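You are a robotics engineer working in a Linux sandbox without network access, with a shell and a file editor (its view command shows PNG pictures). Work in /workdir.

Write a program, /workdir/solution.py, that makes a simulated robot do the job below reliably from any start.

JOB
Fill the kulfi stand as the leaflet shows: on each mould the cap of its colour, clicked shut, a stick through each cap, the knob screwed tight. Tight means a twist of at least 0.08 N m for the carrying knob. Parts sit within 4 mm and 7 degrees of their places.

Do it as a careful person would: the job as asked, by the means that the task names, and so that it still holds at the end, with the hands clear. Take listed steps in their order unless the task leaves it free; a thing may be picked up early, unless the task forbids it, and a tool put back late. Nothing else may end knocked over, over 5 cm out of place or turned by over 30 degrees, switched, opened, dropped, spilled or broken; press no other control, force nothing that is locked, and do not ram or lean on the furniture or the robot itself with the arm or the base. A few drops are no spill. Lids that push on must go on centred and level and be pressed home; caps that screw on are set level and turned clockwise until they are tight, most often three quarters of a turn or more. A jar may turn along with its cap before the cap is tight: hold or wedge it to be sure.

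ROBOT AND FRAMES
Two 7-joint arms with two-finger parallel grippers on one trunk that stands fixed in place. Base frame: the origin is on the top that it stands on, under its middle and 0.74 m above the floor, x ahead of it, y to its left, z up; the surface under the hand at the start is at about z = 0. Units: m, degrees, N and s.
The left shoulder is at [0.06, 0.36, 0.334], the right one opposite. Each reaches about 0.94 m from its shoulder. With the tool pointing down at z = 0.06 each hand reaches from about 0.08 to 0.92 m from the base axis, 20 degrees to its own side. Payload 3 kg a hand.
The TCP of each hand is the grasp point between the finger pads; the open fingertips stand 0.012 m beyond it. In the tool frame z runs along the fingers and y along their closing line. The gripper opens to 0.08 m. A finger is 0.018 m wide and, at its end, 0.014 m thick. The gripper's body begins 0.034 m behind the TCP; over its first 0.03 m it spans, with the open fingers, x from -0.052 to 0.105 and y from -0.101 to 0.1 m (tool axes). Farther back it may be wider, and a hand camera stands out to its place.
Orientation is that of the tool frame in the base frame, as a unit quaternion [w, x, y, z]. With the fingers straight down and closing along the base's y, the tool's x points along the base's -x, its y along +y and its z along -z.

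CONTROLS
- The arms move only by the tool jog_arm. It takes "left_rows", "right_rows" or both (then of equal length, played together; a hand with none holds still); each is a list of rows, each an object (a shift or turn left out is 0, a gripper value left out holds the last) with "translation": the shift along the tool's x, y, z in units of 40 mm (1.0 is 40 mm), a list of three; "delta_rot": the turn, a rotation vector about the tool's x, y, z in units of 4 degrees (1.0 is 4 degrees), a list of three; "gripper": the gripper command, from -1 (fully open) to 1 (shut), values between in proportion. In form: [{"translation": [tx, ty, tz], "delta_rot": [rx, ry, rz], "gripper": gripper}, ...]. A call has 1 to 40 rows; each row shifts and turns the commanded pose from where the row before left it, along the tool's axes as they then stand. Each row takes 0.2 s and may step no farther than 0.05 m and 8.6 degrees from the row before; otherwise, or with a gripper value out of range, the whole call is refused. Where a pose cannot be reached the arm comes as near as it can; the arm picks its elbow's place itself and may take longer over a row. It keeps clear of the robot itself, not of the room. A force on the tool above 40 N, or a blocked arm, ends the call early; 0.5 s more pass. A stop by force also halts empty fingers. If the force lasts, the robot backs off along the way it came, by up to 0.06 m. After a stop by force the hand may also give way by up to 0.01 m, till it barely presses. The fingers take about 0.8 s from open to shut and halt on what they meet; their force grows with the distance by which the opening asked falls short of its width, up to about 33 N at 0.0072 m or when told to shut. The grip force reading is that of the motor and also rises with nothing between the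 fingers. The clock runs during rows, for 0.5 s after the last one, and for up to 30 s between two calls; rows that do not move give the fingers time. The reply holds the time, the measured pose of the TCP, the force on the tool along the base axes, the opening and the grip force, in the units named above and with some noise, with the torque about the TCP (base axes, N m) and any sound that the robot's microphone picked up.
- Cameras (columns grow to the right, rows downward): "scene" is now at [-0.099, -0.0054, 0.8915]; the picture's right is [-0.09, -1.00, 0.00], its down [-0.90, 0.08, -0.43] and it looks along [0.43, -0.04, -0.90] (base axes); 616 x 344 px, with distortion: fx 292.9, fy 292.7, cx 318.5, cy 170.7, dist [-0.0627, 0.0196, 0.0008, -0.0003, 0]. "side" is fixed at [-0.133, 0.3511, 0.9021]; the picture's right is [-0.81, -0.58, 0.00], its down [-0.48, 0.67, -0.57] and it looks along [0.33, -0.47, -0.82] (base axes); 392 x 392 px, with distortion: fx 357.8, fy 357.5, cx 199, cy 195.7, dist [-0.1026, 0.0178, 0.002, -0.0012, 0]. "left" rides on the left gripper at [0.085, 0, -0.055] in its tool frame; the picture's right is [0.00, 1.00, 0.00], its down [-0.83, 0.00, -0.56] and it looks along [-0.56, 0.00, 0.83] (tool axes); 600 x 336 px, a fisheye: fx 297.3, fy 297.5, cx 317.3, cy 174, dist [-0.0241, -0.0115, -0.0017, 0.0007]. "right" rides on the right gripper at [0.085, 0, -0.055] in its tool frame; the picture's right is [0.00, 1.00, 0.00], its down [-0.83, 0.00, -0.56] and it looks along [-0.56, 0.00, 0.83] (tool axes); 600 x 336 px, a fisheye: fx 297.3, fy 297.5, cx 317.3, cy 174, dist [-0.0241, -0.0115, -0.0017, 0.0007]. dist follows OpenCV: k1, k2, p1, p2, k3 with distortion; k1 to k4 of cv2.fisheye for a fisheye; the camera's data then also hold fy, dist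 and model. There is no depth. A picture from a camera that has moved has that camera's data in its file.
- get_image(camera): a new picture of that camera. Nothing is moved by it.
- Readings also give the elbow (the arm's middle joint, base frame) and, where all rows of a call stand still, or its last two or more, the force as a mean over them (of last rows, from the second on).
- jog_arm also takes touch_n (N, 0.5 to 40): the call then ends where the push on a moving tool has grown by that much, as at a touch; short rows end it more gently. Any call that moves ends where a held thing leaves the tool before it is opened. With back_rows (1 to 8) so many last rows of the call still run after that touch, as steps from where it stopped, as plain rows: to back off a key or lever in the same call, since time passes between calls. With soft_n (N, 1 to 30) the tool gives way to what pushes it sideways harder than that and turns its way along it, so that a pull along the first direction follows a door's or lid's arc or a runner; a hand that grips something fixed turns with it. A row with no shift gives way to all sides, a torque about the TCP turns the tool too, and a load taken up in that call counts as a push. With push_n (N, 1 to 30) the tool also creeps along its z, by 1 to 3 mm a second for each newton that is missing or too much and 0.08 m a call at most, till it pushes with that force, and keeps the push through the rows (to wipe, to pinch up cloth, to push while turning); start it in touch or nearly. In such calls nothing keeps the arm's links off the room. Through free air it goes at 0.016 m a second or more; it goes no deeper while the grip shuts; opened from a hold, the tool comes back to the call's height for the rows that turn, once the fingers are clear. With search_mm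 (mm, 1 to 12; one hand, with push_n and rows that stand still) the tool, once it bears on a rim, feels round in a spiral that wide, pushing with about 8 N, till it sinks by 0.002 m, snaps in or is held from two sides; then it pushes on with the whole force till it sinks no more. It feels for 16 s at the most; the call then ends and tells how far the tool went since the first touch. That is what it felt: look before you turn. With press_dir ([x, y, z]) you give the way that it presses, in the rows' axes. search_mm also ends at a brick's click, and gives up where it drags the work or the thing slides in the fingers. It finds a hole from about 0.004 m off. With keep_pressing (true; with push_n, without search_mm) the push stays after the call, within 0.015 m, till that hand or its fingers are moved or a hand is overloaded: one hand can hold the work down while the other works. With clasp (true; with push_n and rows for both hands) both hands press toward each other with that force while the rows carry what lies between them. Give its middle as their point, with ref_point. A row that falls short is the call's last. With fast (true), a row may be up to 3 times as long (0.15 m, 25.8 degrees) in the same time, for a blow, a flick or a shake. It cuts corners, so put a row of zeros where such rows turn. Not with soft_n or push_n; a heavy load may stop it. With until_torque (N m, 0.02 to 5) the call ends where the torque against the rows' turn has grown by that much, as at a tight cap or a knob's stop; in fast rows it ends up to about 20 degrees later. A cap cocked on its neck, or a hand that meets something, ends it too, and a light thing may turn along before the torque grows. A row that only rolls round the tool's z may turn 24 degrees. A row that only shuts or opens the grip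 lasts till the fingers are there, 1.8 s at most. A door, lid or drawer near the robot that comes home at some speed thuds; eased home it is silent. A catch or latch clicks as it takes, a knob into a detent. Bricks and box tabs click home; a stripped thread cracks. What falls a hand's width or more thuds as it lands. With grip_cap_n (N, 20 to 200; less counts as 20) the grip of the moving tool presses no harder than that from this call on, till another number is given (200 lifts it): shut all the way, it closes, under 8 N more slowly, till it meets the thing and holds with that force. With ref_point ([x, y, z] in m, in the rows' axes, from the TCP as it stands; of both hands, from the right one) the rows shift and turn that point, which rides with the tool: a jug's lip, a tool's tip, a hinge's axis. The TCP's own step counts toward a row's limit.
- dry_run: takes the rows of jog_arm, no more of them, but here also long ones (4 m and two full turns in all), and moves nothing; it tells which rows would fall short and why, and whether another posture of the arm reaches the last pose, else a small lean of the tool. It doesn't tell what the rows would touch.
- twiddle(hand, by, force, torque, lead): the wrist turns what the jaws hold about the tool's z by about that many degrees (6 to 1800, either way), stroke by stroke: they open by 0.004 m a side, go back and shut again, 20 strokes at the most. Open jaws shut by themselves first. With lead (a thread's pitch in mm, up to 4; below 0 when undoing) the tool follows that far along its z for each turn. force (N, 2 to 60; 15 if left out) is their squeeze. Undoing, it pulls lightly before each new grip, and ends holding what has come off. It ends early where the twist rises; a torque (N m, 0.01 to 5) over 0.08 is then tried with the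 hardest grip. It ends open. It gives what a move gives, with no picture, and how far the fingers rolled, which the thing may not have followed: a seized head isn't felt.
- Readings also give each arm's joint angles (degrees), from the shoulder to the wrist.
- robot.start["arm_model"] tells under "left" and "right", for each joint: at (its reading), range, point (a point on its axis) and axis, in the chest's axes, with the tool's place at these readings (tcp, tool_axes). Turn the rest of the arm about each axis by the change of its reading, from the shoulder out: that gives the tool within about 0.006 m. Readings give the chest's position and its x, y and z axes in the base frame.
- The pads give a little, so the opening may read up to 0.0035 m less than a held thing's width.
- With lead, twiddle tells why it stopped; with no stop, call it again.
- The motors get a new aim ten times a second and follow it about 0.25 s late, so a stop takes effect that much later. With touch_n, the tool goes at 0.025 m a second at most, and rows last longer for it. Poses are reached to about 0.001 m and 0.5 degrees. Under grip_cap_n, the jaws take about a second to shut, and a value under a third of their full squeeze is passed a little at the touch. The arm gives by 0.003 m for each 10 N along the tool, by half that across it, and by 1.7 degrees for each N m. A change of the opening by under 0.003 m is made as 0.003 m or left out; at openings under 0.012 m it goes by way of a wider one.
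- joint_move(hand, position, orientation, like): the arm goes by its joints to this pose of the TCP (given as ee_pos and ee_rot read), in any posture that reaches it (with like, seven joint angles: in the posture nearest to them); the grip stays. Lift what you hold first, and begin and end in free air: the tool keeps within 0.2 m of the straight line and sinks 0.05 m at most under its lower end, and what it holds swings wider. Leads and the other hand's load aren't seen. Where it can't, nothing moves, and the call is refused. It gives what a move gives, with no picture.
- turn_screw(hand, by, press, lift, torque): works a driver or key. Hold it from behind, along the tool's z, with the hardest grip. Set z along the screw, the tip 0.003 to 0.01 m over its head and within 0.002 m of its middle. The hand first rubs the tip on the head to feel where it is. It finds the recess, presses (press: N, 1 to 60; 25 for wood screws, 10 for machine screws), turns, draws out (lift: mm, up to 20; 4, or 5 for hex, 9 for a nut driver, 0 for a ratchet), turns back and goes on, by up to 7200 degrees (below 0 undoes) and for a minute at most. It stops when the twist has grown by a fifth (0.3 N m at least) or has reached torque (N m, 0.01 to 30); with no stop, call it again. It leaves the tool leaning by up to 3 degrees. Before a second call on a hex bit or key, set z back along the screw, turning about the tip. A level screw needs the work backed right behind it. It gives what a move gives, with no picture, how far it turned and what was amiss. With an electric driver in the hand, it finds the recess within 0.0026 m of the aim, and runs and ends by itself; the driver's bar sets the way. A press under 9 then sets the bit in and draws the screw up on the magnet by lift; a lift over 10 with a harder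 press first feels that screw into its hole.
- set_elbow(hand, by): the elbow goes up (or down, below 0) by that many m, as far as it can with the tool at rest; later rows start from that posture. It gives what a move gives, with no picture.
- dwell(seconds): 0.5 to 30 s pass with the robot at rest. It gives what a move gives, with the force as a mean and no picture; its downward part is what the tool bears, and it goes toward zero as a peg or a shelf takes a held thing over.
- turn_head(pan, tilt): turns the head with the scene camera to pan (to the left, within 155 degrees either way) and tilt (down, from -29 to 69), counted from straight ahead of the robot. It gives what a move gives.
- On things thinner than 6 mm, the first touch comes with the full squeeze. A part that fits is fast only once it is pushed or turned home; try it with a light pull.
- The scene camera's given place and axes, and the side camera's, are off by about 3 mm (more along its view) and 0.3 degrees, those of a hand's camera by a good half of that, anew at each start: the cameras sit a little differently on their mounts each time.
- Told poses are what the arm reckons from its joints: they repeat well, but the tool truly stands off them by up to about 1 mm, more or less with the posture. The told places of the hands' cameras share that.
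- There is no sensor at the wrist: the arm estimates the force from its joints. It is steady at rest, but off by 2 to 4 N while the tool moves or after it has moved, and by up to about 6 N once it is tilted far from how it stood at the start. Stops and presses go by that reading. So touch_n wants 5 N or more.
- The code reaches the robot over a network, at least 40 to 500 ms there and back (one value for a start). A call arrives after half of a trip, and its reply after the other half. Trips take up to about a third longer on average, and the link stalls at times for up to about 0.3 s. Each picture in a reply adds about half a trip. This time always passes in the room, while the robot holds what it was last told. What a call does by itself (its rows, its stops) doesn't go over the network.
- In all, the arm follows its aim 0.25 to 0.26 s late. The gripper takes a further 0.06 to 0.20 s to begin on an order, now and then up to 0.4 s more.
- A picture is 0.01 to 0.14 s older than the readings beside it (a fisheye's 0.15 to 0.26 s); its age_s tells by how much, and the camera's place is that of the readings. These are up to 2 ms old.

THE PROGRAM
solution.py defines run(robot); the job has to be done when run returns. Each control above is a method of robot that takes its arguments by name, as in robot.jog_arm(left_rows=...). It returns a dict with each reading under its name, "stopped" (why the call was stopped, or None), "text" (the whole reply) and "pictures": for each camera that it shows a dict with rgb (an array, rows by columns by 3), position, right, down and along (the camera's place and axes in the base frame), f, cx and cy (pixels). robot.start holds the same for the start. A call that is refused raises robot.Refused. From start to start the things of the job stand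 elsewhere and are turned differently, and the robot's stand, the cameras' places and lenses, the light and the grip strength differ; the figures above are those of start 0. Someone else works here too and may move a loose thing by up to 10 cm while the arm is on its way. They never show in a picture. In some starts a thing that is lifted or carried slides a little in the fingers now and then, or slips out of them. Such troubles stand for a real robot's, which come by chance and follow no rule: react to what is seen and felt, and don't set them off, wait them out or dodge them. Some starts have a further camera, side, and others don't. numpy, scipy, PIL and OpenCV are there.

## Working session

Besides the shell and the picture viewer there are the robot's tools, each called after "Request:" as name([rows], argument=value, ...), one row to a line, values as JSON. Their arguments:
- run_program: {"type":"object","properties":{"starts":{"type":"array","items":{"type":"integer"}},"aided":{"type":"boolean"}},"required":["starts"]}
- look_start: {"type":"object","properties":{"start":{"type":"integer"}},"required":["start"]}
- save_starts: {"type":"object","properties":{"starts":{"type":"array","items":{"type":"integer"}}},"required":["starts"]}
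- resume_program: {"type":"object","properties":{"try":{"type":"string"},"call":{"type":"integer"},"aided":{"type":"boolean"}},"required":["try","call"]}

Start 0 reads:
time_s: 0.0
left_ee_pos: [0.6688, 0.0103, 0.3113]
left_ee_rot: [0.0, 0.0, 1.0, 0.0]
left_ft_force: [0.0, 0.0, 0.0]
left_torque: [0.0, 0.0, 0.0]
left_gripper_width: 0.0799
left_finger_force: 0.0
left_joint angles: [24.8, 29.0, 6.5, 81.0, -3.4, 70.2, 31.7]
left_elbow: [0.2599, 0.257, 0.5708]
right_ee_pos: [0.3846, -0.3824, 0.3069]
right_ee_rot: [-0.003, 0.002, 1.0, 0.001]
right_ft_force: [0.0, 0.0, 0.0]
right_torque: [0.0, 0.0, 0.0]
right_gripper_width: 0.0799
right_finger_force: 0.0
right_joint angles: [-3.8, -39.4, -0.1, 158.7, 0.0, 60.9, -3.7]
right_elbow: [-0.0769, -0.351, 0.6311]
chest position: [-0.0001, 0.0001, 0.3341]
chest axes: [[1.0, 0.0, 0.0], [0.0, 1.0, 0.0], [0.0, 0.0, 1.0]]
head pan, tilt: [-5.1, 64.6]
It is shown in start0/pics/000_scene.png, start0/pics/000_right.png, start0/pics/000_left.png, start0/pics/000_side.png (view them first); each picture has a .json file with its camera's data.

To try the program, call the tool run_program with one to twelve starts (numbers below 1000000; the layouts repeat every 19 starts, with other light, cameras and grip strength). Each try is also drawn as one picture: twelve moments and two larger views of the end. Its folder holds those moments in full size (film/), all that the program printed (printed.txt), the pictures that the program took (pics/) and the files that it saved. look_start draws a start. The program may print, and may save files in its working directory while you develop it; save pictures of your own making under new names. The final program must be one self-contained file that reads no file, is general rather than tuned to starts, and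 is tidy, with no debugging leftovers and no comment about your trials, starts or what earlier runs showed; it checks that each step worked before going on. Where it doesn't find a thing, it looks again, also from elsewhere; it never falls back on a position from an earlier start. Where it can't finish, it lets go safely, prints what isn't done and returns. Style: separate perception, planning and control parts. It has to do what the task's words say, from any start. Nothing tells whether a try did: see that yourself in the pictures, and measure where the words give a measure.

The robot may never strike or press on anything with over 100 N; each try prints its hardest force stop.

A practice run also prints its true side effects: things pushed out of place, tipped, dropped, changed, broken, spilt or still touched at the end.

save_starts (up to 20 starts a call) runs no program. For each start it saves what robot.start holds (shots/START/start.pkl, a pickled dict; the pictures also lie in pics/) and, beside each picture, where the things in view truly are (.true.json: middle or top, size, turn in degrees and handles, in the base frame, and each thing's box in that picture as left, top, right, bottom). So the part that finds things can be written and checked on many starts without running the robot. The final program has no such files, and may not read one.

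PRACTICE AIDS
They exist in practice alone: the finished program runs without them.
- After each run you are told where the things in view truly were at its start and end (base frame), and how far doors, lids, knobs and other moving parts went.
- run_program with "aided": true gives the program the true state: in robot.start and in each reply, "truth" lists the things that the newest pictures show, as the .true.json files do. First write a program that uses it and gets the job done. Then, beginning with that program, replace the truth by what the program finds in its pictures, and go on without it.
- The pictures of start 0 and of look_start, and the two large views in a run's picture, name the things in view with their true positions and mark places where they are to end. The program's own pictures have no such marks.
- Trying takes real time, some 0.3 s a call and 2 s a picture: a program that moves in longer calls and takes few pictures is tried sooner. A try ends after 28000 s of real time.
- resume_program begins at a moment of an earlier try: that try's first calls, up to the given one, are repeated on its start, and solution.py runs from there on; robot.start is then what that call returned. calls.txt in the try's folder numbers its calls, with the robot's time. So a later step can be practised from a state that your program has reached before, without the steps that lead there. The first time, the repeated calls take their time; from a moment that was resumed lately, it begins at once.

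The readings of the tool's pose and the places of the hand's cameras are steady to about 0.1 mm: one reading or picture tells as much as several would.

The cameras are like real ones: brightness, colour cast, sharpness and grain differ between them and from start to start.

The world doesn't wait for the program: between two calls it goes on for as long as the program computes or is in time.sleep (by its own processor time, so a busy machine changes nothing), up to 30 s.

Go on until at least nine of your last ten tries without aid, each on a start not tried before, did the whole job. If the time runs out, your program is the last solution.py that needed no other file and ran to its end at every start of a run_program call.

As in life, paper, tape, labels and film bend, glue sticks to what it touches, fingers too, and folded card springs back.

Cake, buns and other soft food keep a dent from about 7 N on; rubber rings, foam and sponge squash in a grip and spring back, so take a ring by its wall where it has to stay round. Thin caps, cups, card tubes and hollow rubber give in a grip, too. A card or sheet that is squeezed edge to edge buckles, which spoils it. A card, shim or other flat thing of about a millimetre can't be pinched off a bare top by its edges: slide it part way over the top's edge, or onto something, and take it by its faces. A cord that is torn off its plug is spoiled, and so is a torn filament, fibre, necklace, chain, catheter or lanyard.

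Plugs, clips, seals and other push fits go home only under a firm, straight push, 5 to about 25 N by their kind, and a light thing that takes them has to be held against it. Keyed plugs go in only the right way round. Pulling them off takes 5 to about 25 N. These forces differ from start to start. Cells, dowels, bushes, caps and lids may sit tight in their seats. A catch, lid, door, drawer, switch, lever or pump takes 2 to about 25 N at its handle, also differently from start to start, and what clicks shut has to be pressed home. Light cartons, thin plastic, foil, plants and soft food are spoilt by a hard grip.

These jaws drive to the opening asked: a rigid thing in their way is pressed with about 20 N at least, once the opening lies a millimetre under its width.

```bash
cd /workdir; ls -laR . | head -50; nproc; free -g; python3 -c "import cv2, numpy, scipy; print(cv2.__version__, numpy.__version__, scipy.__version__)"; python3 --version
```

```text
.:
total 16
drwxr-xr-x  4 agent agent 4096 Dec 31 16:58 .
drwxr-xr-x 22 root  root  4096 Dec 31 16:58 ..
drwxr-xr-x  2 agent agent 4096 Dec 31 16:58 pics
drwxr-xr-x  3 agent agent 4096 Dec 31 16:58 start0

./pics:
total 8
drwxr-xr-x 2 agent agent 4096 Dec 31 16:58 .
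drwxr-xr-x 4 agent agent 4096 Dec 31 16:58 ..

./start0:
total 12
drwxr-xr-x 3 agent agent 4096 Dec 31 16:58 .
drwxr-xr-x 4 agent agent 4096 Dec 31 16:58 ..
drwxr-xr-x 2 agent agent 4096 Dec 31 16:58 pics

./start0/pics:
total 1116
drwxr-xr-x 2 agent agent   4096 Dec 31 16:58 .
drwxr-xr-x 3 agent agent   4096 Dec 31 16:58 ..
-rw-r--r-- 1 agent agent    272 Jan  1  1970 000_left.json
-rw-r--r-- 1 agent agent 284133 Jan  1  1970 000_left.png
-rw-r--r-- 1 agent agent    274 Jan  1  1970 000_right.json
-rw-r--r-- 1 agent agent 261462 Jan  1  1970 000_right.png
-rw-r--r-- 1 agent agent    276 Jan  1  1970 000_scene.json
-rw-r--r-- 1 agent agent 334385 Jan  1  1970 000_scene.png
-rw-r--r-- 1 agent agent    277 Jan  1  1970 000_side.json
-rw-r--r-- 1 agent agent 233097 Jan  1  1970 000_side.png
2
               total        used        free      shared  buff/cache   available
Mem:               3           0           3           0           0           3
Swap:              0           0           0
4.12.0 2.3.5 1.16.1
Python 3.13.15
```

View /workdir/start0/pics/000_scene.png

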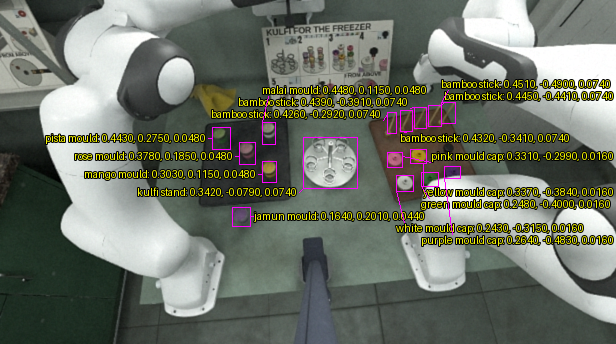

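View /workdir/start0/pics/000_right.png

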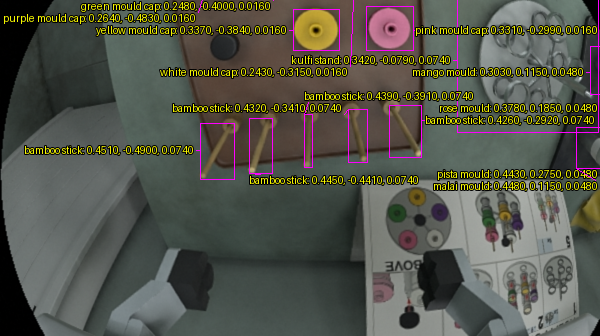

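View /workdir/start0/pics/000_left.png

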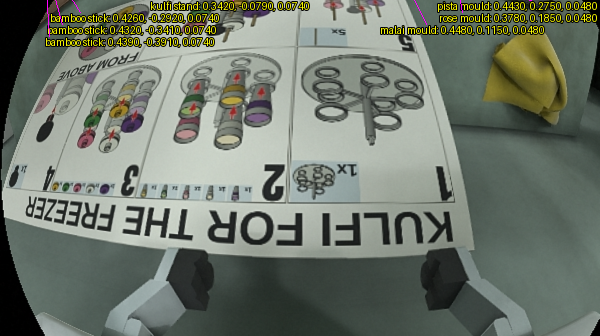

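View /workdir/start0/pics/000_side.png

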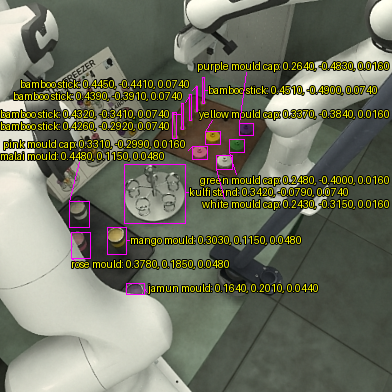

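Request:
save_starts(starts=[0,1,2,3,4,5,6,7,8,9,10,11,12,13,14,15,16,17,18])

```text
shots/0: start.pkl, pics/000_scene.true.json, pics/000_right.true.json, pics/000_left.true.json, pics/000_side.true.json
shots/1: start.pkl, pics/000_scene.true.json, pics/000_right.true.json, pics/000_left.true.json, pics/000_side.true.json
shots/2: start.pkl, pics/000_scene.true.json, pics/000_right.true.json, pics/000_left.true.json, pics/000_side.true.json
shots/3: start.pkl, pics/000_scene.true.json, pics/000_right.true.json, pics/000_left.true.json, pics/000_side.true.json
shots/4: start.pkl, pics/000_scene.true.json, pics/000_right.true.json, pics/000_left.true.json, pics/000_side.true.json
shots/5: start.pkl, pics/000_scene.true.json, pics/000_right.true.json, pics/000_left.true.json, pics/000_side.true.json
shots/6: start.pkl, pics/000_scene.true.json, pics/000_right.true.json, pics/000_left.true.json, pics/000_side.true.json
shots/7: start.pkl, pics/000_scene.true.json, pics/000_right.true.json, pics/000_left.true.json, pics/000_side.true.json
shots/8: start.pkl, pics/000_scene.true.json, pics/000_right.true.json, pics/000_left.true.json, pics/000_side.true.json
shots/9: start.pkl, pics/000_scene.true.json, pics/000_right.true.json, pics/000_left.true.json, pics/000_side.true.json
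shots/10: start.pkl, pics/000_scene.true.json, pics/000_right.true.json, pics/000_left.true.json, pics/000_side.true.json
shots/11: start.pkl, pics/000_scene.true.json, pics/000_right.true.json, pics/000_left.true.json, pics/000_side.true.json
shots/12: start.pkl, pics/000_scene.true.json, pics/000_right.true.json, pics/000_left.true.json, pics/000_side.true.json
shots/13: start.pkl, pics/000_scene.true.json, pics/000_right.true.json, pics/000_left.true.json, pics/000_side.true.json
shots/14: start.pkl, pics/000_scene.true.json, pics/000_right.true.json, pics/000_left.true.json, pics/000_side.true.json
shots/15: start.pkl, pics/000_scene.true.json, pics/000_right.true.json, pics/000_left.true.json, pics/000_side.true.json
shots/16: start.pkl, pics/000_scene.true.json, pics/000_right.true.json, pics/000_left.true.json, pics/000_side.true.json
shots/17: start.pkl, pics/000_scene.true.json, pics/000_right.true.json, pics/000_left.true.json, pics/000_side.true.json
shots/18: start.pkl, pics/000_scene.true.json, pics/000_right.true.json, pics/000_left.true.json, pics/000_side.true.json
```

```bash
cd /workdir; for f in start0/pics/*.json; do echo $f; cat $f; echo; done
```

```text
start0/pics/000_left.json
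{"position": [0.5836, 0.0103, 0.3673], "right": [0.0017, 1.0, 0.0008], "down": [0.827, -0.0018, 0.5622], "along": [0.5622, -0.0003, -0.827], "f": 297.3, "cx": 317.3, "cy": 174.0, "fy": 297.5, "dist": [-0.0241, -0.0115, -0.0017, 0.0007], "model": "fisheye", "age_s": 0.249}
start0/pics/000_right.json
{"position": [0.2995, -0.382, 0.3606], "right": [0.0048, 1.0, 0.0016], "down": [0.8296, -0.0048, 0.5584], "along": [0.5584, -0.0014, -0.8296], "f": 297.3, "cx": 317.3, "cy": 174.0, "fy": 297.5, "dist": [-0.0241, -0.0115, -0.0017, 0.0007], "model": "fisheye", "age_s": 0.253}
start0/pics/000_scene.json
{"position": [-0.099, -0.0054, 0.8915], "right": [-0.0888, -0.996, 0.0], "down": [-0.8994, 0.0802, -0.4297], "along": [0.428, -0.0382, -0.903], "f": 292.9, "cx": 318.5, "cy": 170.7, "fy": 292.7, "dist": [-0.0627, 0.0196, 0.0008, -0.0003, 0], "model": "radial", "age_s": 0.029}
start0/pics/000_side.json
{"position": [-0.133, 0.3511, 0.9021], "right": [-0.8147, -0.5799, 0.0], "down": [-0.4757, 0.6683, -0.5718], "along": [0.3316, -0.4659, -0.8204], "f": 357.8, "cx": 199.0, "cy": 195.7, "fy": 357.5, "dist": [-0.1026, 0.0178, 0.002, -0.0012, 0], "model": "radial", "age_s": 0.066}
```

```bash
cd /workdir; ls shots/0 shots/0/pics; cat shots/0/pics/000_scene.true.json; echo; python3 -c "
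import pickle
d=pickle.load(open('shots/0/start.pkl','rb'))
for k,v in d.items():
    if k=='pictures':
        for c,p in v.items(): print(c,{kk:(vv if kk!='rgb' else vv.shape) for kk,vv in p.items()})
    else: print(k,repr(v))
"
```

```text
shots/0:
pics
start.pkl

shots/0/pics:
000_left.json
000_left.png
000_left.true.json
000_right.json
000_right.png
000_right.true.json
000_scene.json
000_scene.png
000_scene.true.json
000_side.json
000_side.png
000_side.true.json
{"time_s": 0.0, "things": [{"name": "kulfi stand", "centre": [0.342, -0.079, 0.074], "size": [0.184, 0.184, 0.147], "yaw": -169.0, "tilt": 0, "foot_top_z": [0.0, 0.147], "box": [303, 137, 357, 188]}, {"name": "mango mould", "centre": [0.303, 0.115, 0.048], "size": [0.042, 0.042, 0.088], "yaw": -90.0, "tilt": 0, "foot_top_z": [0.004, 0.092], "box": [262, 161, 276, 182]}, {"name": "bamboo stick", "centre": [0.426, -0.292, 0.074], "size": [0.006, 0.006, 0.14], "yaw": -83.0, "tilt": 0, "foot_top_z": [0.004, 0.144], "box": [387, 112, 396, 133]}, {"name": "pista mould", "centre": [0.443, 0.275, 0.048], "size": [0.042, 0.042, 0.088], "yaw": -90.0, "tilt": 0, "foot_top_z": [0.004, 0.092], "box": [212, 127, 230, 149]}, {"name": "bamboo stick", "centre": [0.432, -0.341, 0.074], "size": [0.006, 0.006, 0.14], "yaw": -83.0, "tilt": 0, "foot_top_z": [0.004, 0.144], "box": [400, 110, 412, 131]}, {"name": "rose mould", "centre": [0.378, 0.185, 0.048], "size": [0.042, 0.042, 0.088], "yaw": -90.0, "tilt": 0, "foot_top_z": [0.004, 0.092], "box": [239, 142, 255, 164]}, {"name": "bamboo stick", "centre": [0.439, -0.391, 0.074], "size": [0.006, 0.006, 0.14], "yaw": -83.0, "tilt": 0, "foot_top_z": [0.004, 0.144], "box": [414, 107, 426, 128]}, {"name": "malai mould", "centre": [0.448, 0.115, 0.048], "size": [0.042, 0.042, 0.088],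 "yaw": 121.0, "tilt": 0, "foot_top_z": [0.004, 0.092], "box": [262, 122, 275, 144]}, {"name": "bamboo stick", "centre": [0.445, -0.441, 0.074], "size": [0.006, 0.006, 0.14], "yaw": -83.0, "tilt": 0, "foot_top_z": [0.004, 0.144], "box": [428, 105, 441, 126]}, {"name": "jamun mould", "centre": [0.164, 0.201, 0.044], "size": [0.042, 0.042, 0.088], "yaw": 107.0, "tilt": 0, "foot_top_z": [0.0, 0.088], "box": [232, 207, 250, 226]}, {"name": "bamboo stick", "centre": [0.451, -0.49, 0.074], "size": [0.006, 0.006, 0.14], "yaw": -83.0, "tilt": 0, "foot_top_z": [0.004, 0.144], "box": [441, 102, 455, 123]}, {"name": "yellow mould cap", "centre": [0.337, -0.384, 0.016], "size": [0.05, 0.05, 0.023], "yaw": -83.0, "tilt": 0, "foot_top_z": [0.004, 0.027], "box": [410, 149, 426, 163]}, {"name": "green mould cap", "centre": [0.248, -0.4, 0.016], "size": [0.05, 0.05, 0.023], "yaw": -83.0, "tilt": 0, "foot_top_z": [0.004, 0.027], "box": [421, 172, 438, 186]}, {"name": "pink mould cap", "centre": [0.331, -0.299, 0.016], "size": [0.05, 0.05, 0.023], "yaw": -83.0, "tilt": 0, "foot_top_z": [0.004, 0.027], "box": [387, 152, 402, 167]}, {"name": "white mould cap", "centre": [0.243, -0.315, 0.016], "size": [0.05, 0.05, 0.023], "yaw": -83.0, "tilt": 0, "foot_top_z": [0.004, 0.027], "box": [396, 175, 413, 191]}, {"name": "purple mould cap", "centre": [0.264, -0.483, 0.016], "size": [0.05, 0.05, 0.023], "yaw": -83.0, "tilt": 0, "foot_top_z": [0.004, 0.027], "box": [444, 166, 460, 178]}]}
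stopped None
text 'time_s: 0.0\nleft_ee_pos: [0.6688, 0.0103, 0.3113]\nleft_ee_rot: [0.0, 0.0, 1.0, 0.0]\nleft_ft_force: [0.0, 0.0, 0.0]\nleft_torque: [0.0, 0.0, 0.0]\nleft_gripper_width: 0.0799\nleft_finger_force: 0.0\nleft_joint angles: [24.8, 29.0, 6.5, 81.0, -3.4, 70.2, 31.7]\nleft_elbow: [0.2599, 0.257, 0.5708]\nright_ee_pos: [0.3846, -0.3824, 0.3069]\nright_ee_rot: [-0.003, 0.002, 1.0, 0.001]\nright_ft_force: [0.0, 0.0, 0.0]\nright_torque: [0.0, 0.0, 0.0]\nright_gripper_width: 0.0799\nright_finger_force: 0.0\nright_joint angles: [-3.8, -39.4, -0.1, 158.7, 0.0, 60.9, -3.7]\nright_elbow: [-0.0769, -0.351, 0.6311]\nchest position: [-0.0001, 0.0001, 0.3341]\nchest axes: [[1.0, 0.0, 0.0], [0.0, 1.0, 0.0], [0.0, 0.0, 1.0]]\nhead pan, tilt: [-5.1, 64.6]'
time_s 0.0
left_ee_pos [0.6688, 0.0103, 0.3113]
left_ee_rot [0.0, 0.0, 1.0, 0.0]
left_ft_force [0.0, 0.0, 0.0]
left_torque [0.0, 0.0, 0.0]
left_gripper_width 0.0799
left_finger_force 0.0
left_joint angles [24.8, 29.0, 6.5, 81.0, -3.4, 70.2, 31.7]
left_elbow [0.2599, 0.257, 0.5708]
right_ee_pos [0.3846, -0.3824, 0.3069]
right_ee_rot [-0.003, 0.002, 1.0, 0.001]
right_ft_force [0.0, 0.0, 0.0]
right_torque [0.0, 0.0, 0.0]
right_gripper_width 0.0799
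right_finger_force 0.0
right_joint angles [-3.8, -39.4, -0.1, 158.7, 0.0, 60.9, -3.7]
right_elbow [-0.0769, -0.351, 0.6311]
chest position [-0.0001, 0.0001, 0.3341]
chest axes [[1.0, 0.0, 0.0], [0.0, 1.0, 0.0], [0.0, 0.0, 1.0]]
head pan, tilt [-5.1, 64.6]
scene {'position': array([-0.099 , -0.0054,  0.8915]), 'right': array([-0.0888, -0.996 ,  0.    ]), 'down': array([-0.8994,  0.0802, -0.4297]), 'along': array([ 0.428 , -0.0382, -0.903 ]), 'f': 292.9, 'cx': 318.5, 'cy': 170.7, 'fy': 292.7, 'dist': array([-0.0627,  0.0196,  0.0008, -0.0003,  0.    ]), 'model': 'radial', 'age_s': 0.029, 'rgb': (344, 616, 3)}
right {'position': array([ 0.2995, -0.382 ,  0.3606]), 'right': array([0.0048, 1.    , 0.0016]), 'down': array([ 0.8296, -0.0048,  0.5584]), 'along': array([ 0.5584, -0.0014, -0.8296]), 'f': 297.3, 'cx': 317.3, 'cy': 174.0, 'fy': 297.5, 'dist': array([-0.0241, -0.0115, -0.0017,  0.0007]), 'model': 'fisheye', 'age_s': 0.253, 'rgb': (336, 600, 3)}
left {'position': array([0.5836, 0.0103, 0.3673]), 'right': array([1.7e-03, 1.0e+00, 8.0e-04]), 'down': array([ 0.827 , -0.0018,  0.5622]), 'along': array([ 5.622e-01, -3.000e-04, -8.270e-01]), 'f': 297.3, 'cx': 317.3, 'cy': 174.0, 'fy': 297.5, 'dist': array([-0.0241, -0.0115, -0.0017,  0.0007]), 'model': 'fisheye', 'age_s': 0.249, 'rgb': (336, 600, 3)}
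side {'position': array([-0.133 ,  0.3511,  0.9021]), 'right': array([-0.8147, -0.5799,  0.    ]), 'down': array([-0.4757,  0.6683, -0.5718]), 'along': array([ 0.3316, -0.4659, -0.8204]), 'f': 357.8, 'cx': 199.0, 'cy': 195.7, 'fy': 357.5, 'dist': array([-0.1026,  0.0178,  0.002 , -0.0012,  0.    ]), 'model': 'radial', 'age_s': 0.066, 'rgb': (392, 392, 3)}
arm_model {'left': {'at': [24.83, 29.01, 6.55, 80.97, -3.39, 70.22, 31.68], 'range': [[-164.0, 164.0], [-99.0, 99.0], [-164.0, 164.0], [6.0, 174.0], [-164.0, 164.0], [-33.0, 179.0], [-209.0, 119.0]], 'point': [[0.06, 0.36, 0.0], [0.06, 0.36, 0.0], [0.1991, 0.2957, 0.2764], [0.2602, 0.257, 0.2366], [0.5939, 0.0566, 0.1841], [0.5939, 0.0566, 0.1841], [0.6688, 0.0104, 0.0771]], 'axis': [[0.0, 0.0, -1.0], [0.4199, 0.9076, 0.0], [-0.4401, 0.2036, -0.8746], [0.5076, 0.8598, -0.0553], [-0.8006, 0.4944, 0.3386], [0.5256, 0.8507, 0.0004], [-0.0001, -0.0004, 1.0]], 'slides': [False, False, False, False, False, False, False], 'tcp': [0.6688, 0.0105, -0.0229], 'tool_axes': [[-1.0, 0.0005, -0.0001], [0.0006, 1.0, 0.0004], [0.0001, 0.0004, -1.0]]}, 'right': {'at': [-3.84, -39.4, -0.13, 158.75, -0.04, 60.93, -3.73], 'range': [[-164.0, 164.0], [-99.0, 99.0], [-164.0, 164.0], [6.0, 174.0], [-164.0, 164.0], [-33.0, 179.0], [-209.0, 119.0]], 'point': [[0.06, -0.36, 0.0], [0.06, -0.36, 0.0], [-0.1401, -0.3466, 0.2442], [-0.0766, -0.351, 0.2966], [0.2977, -0.3766, 0.1803], [0.2977, -0.3766, 0.1803], [0.385, -0.3825, 0.0729]], 'axis': [[0.0, 0.0, 1.0], [0.0669, 0.9978, 0.0], [-0.6334, 0.0425, 0.7727], [0.0687, 0.9976, 0.0015], [0.8697, -0.0592, -0.49], [0.0684, 0.9977, 0.0009], [-0.0046, 0.0013, -1.0]], 'slides': [False, False, False, False, False, False, False], 'tcp': [0.3846, -0.3824, -0.0271], 'tool_axes': [[-1.0, 0.0034, 0.0046], [0.0034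, 1.0, 0.0012], [-0.0046, 0.0013, -1.0]]}}
```

```bash
cd /workdir; mkdir -p dev; cat > dev/mont.py <<'E'
import cv2, numpy as np, sys
ims=[cv2.imread(f'shots/{i}/pics/000_scene.png') for i in range(19)]
print([i.shape for i in ims])
for k in range(0,19,6):
    sub=[cv2.resize(i,(616,344)) for i in ims[k:k+6]]
    for n,s in enumerate(sub): cv2.putText(s,str(k+n),(5,20),0,0.7,(0,0,255),2)
    while len(sub)<6: sub.append(np.zeros_like(sub[0]))
    m=np.vstack([np.hstack(sub[j:j+2]) for j in range(0,6,2)])
    cv2.imwrite(f'dev/mont{k}.png',m)
E
python3 dev/mont.py
```

```text
[(344, 616, 3), (344, 616, 3), (344, 616, 3), (344, 616, 3), (344, 616, 3), (344, 616, 3), (344, 616, 3), (344, 616, 3), (344, 616, 3), (344, 616, 3), (344, 616, 3), (344, 616, 3), (344, 616, 3), (344, 616, 3), (344, 616, 3), (344, 616, 3), (344, 616, 3), (344, 616, 3), (344, 616, 3)]
```

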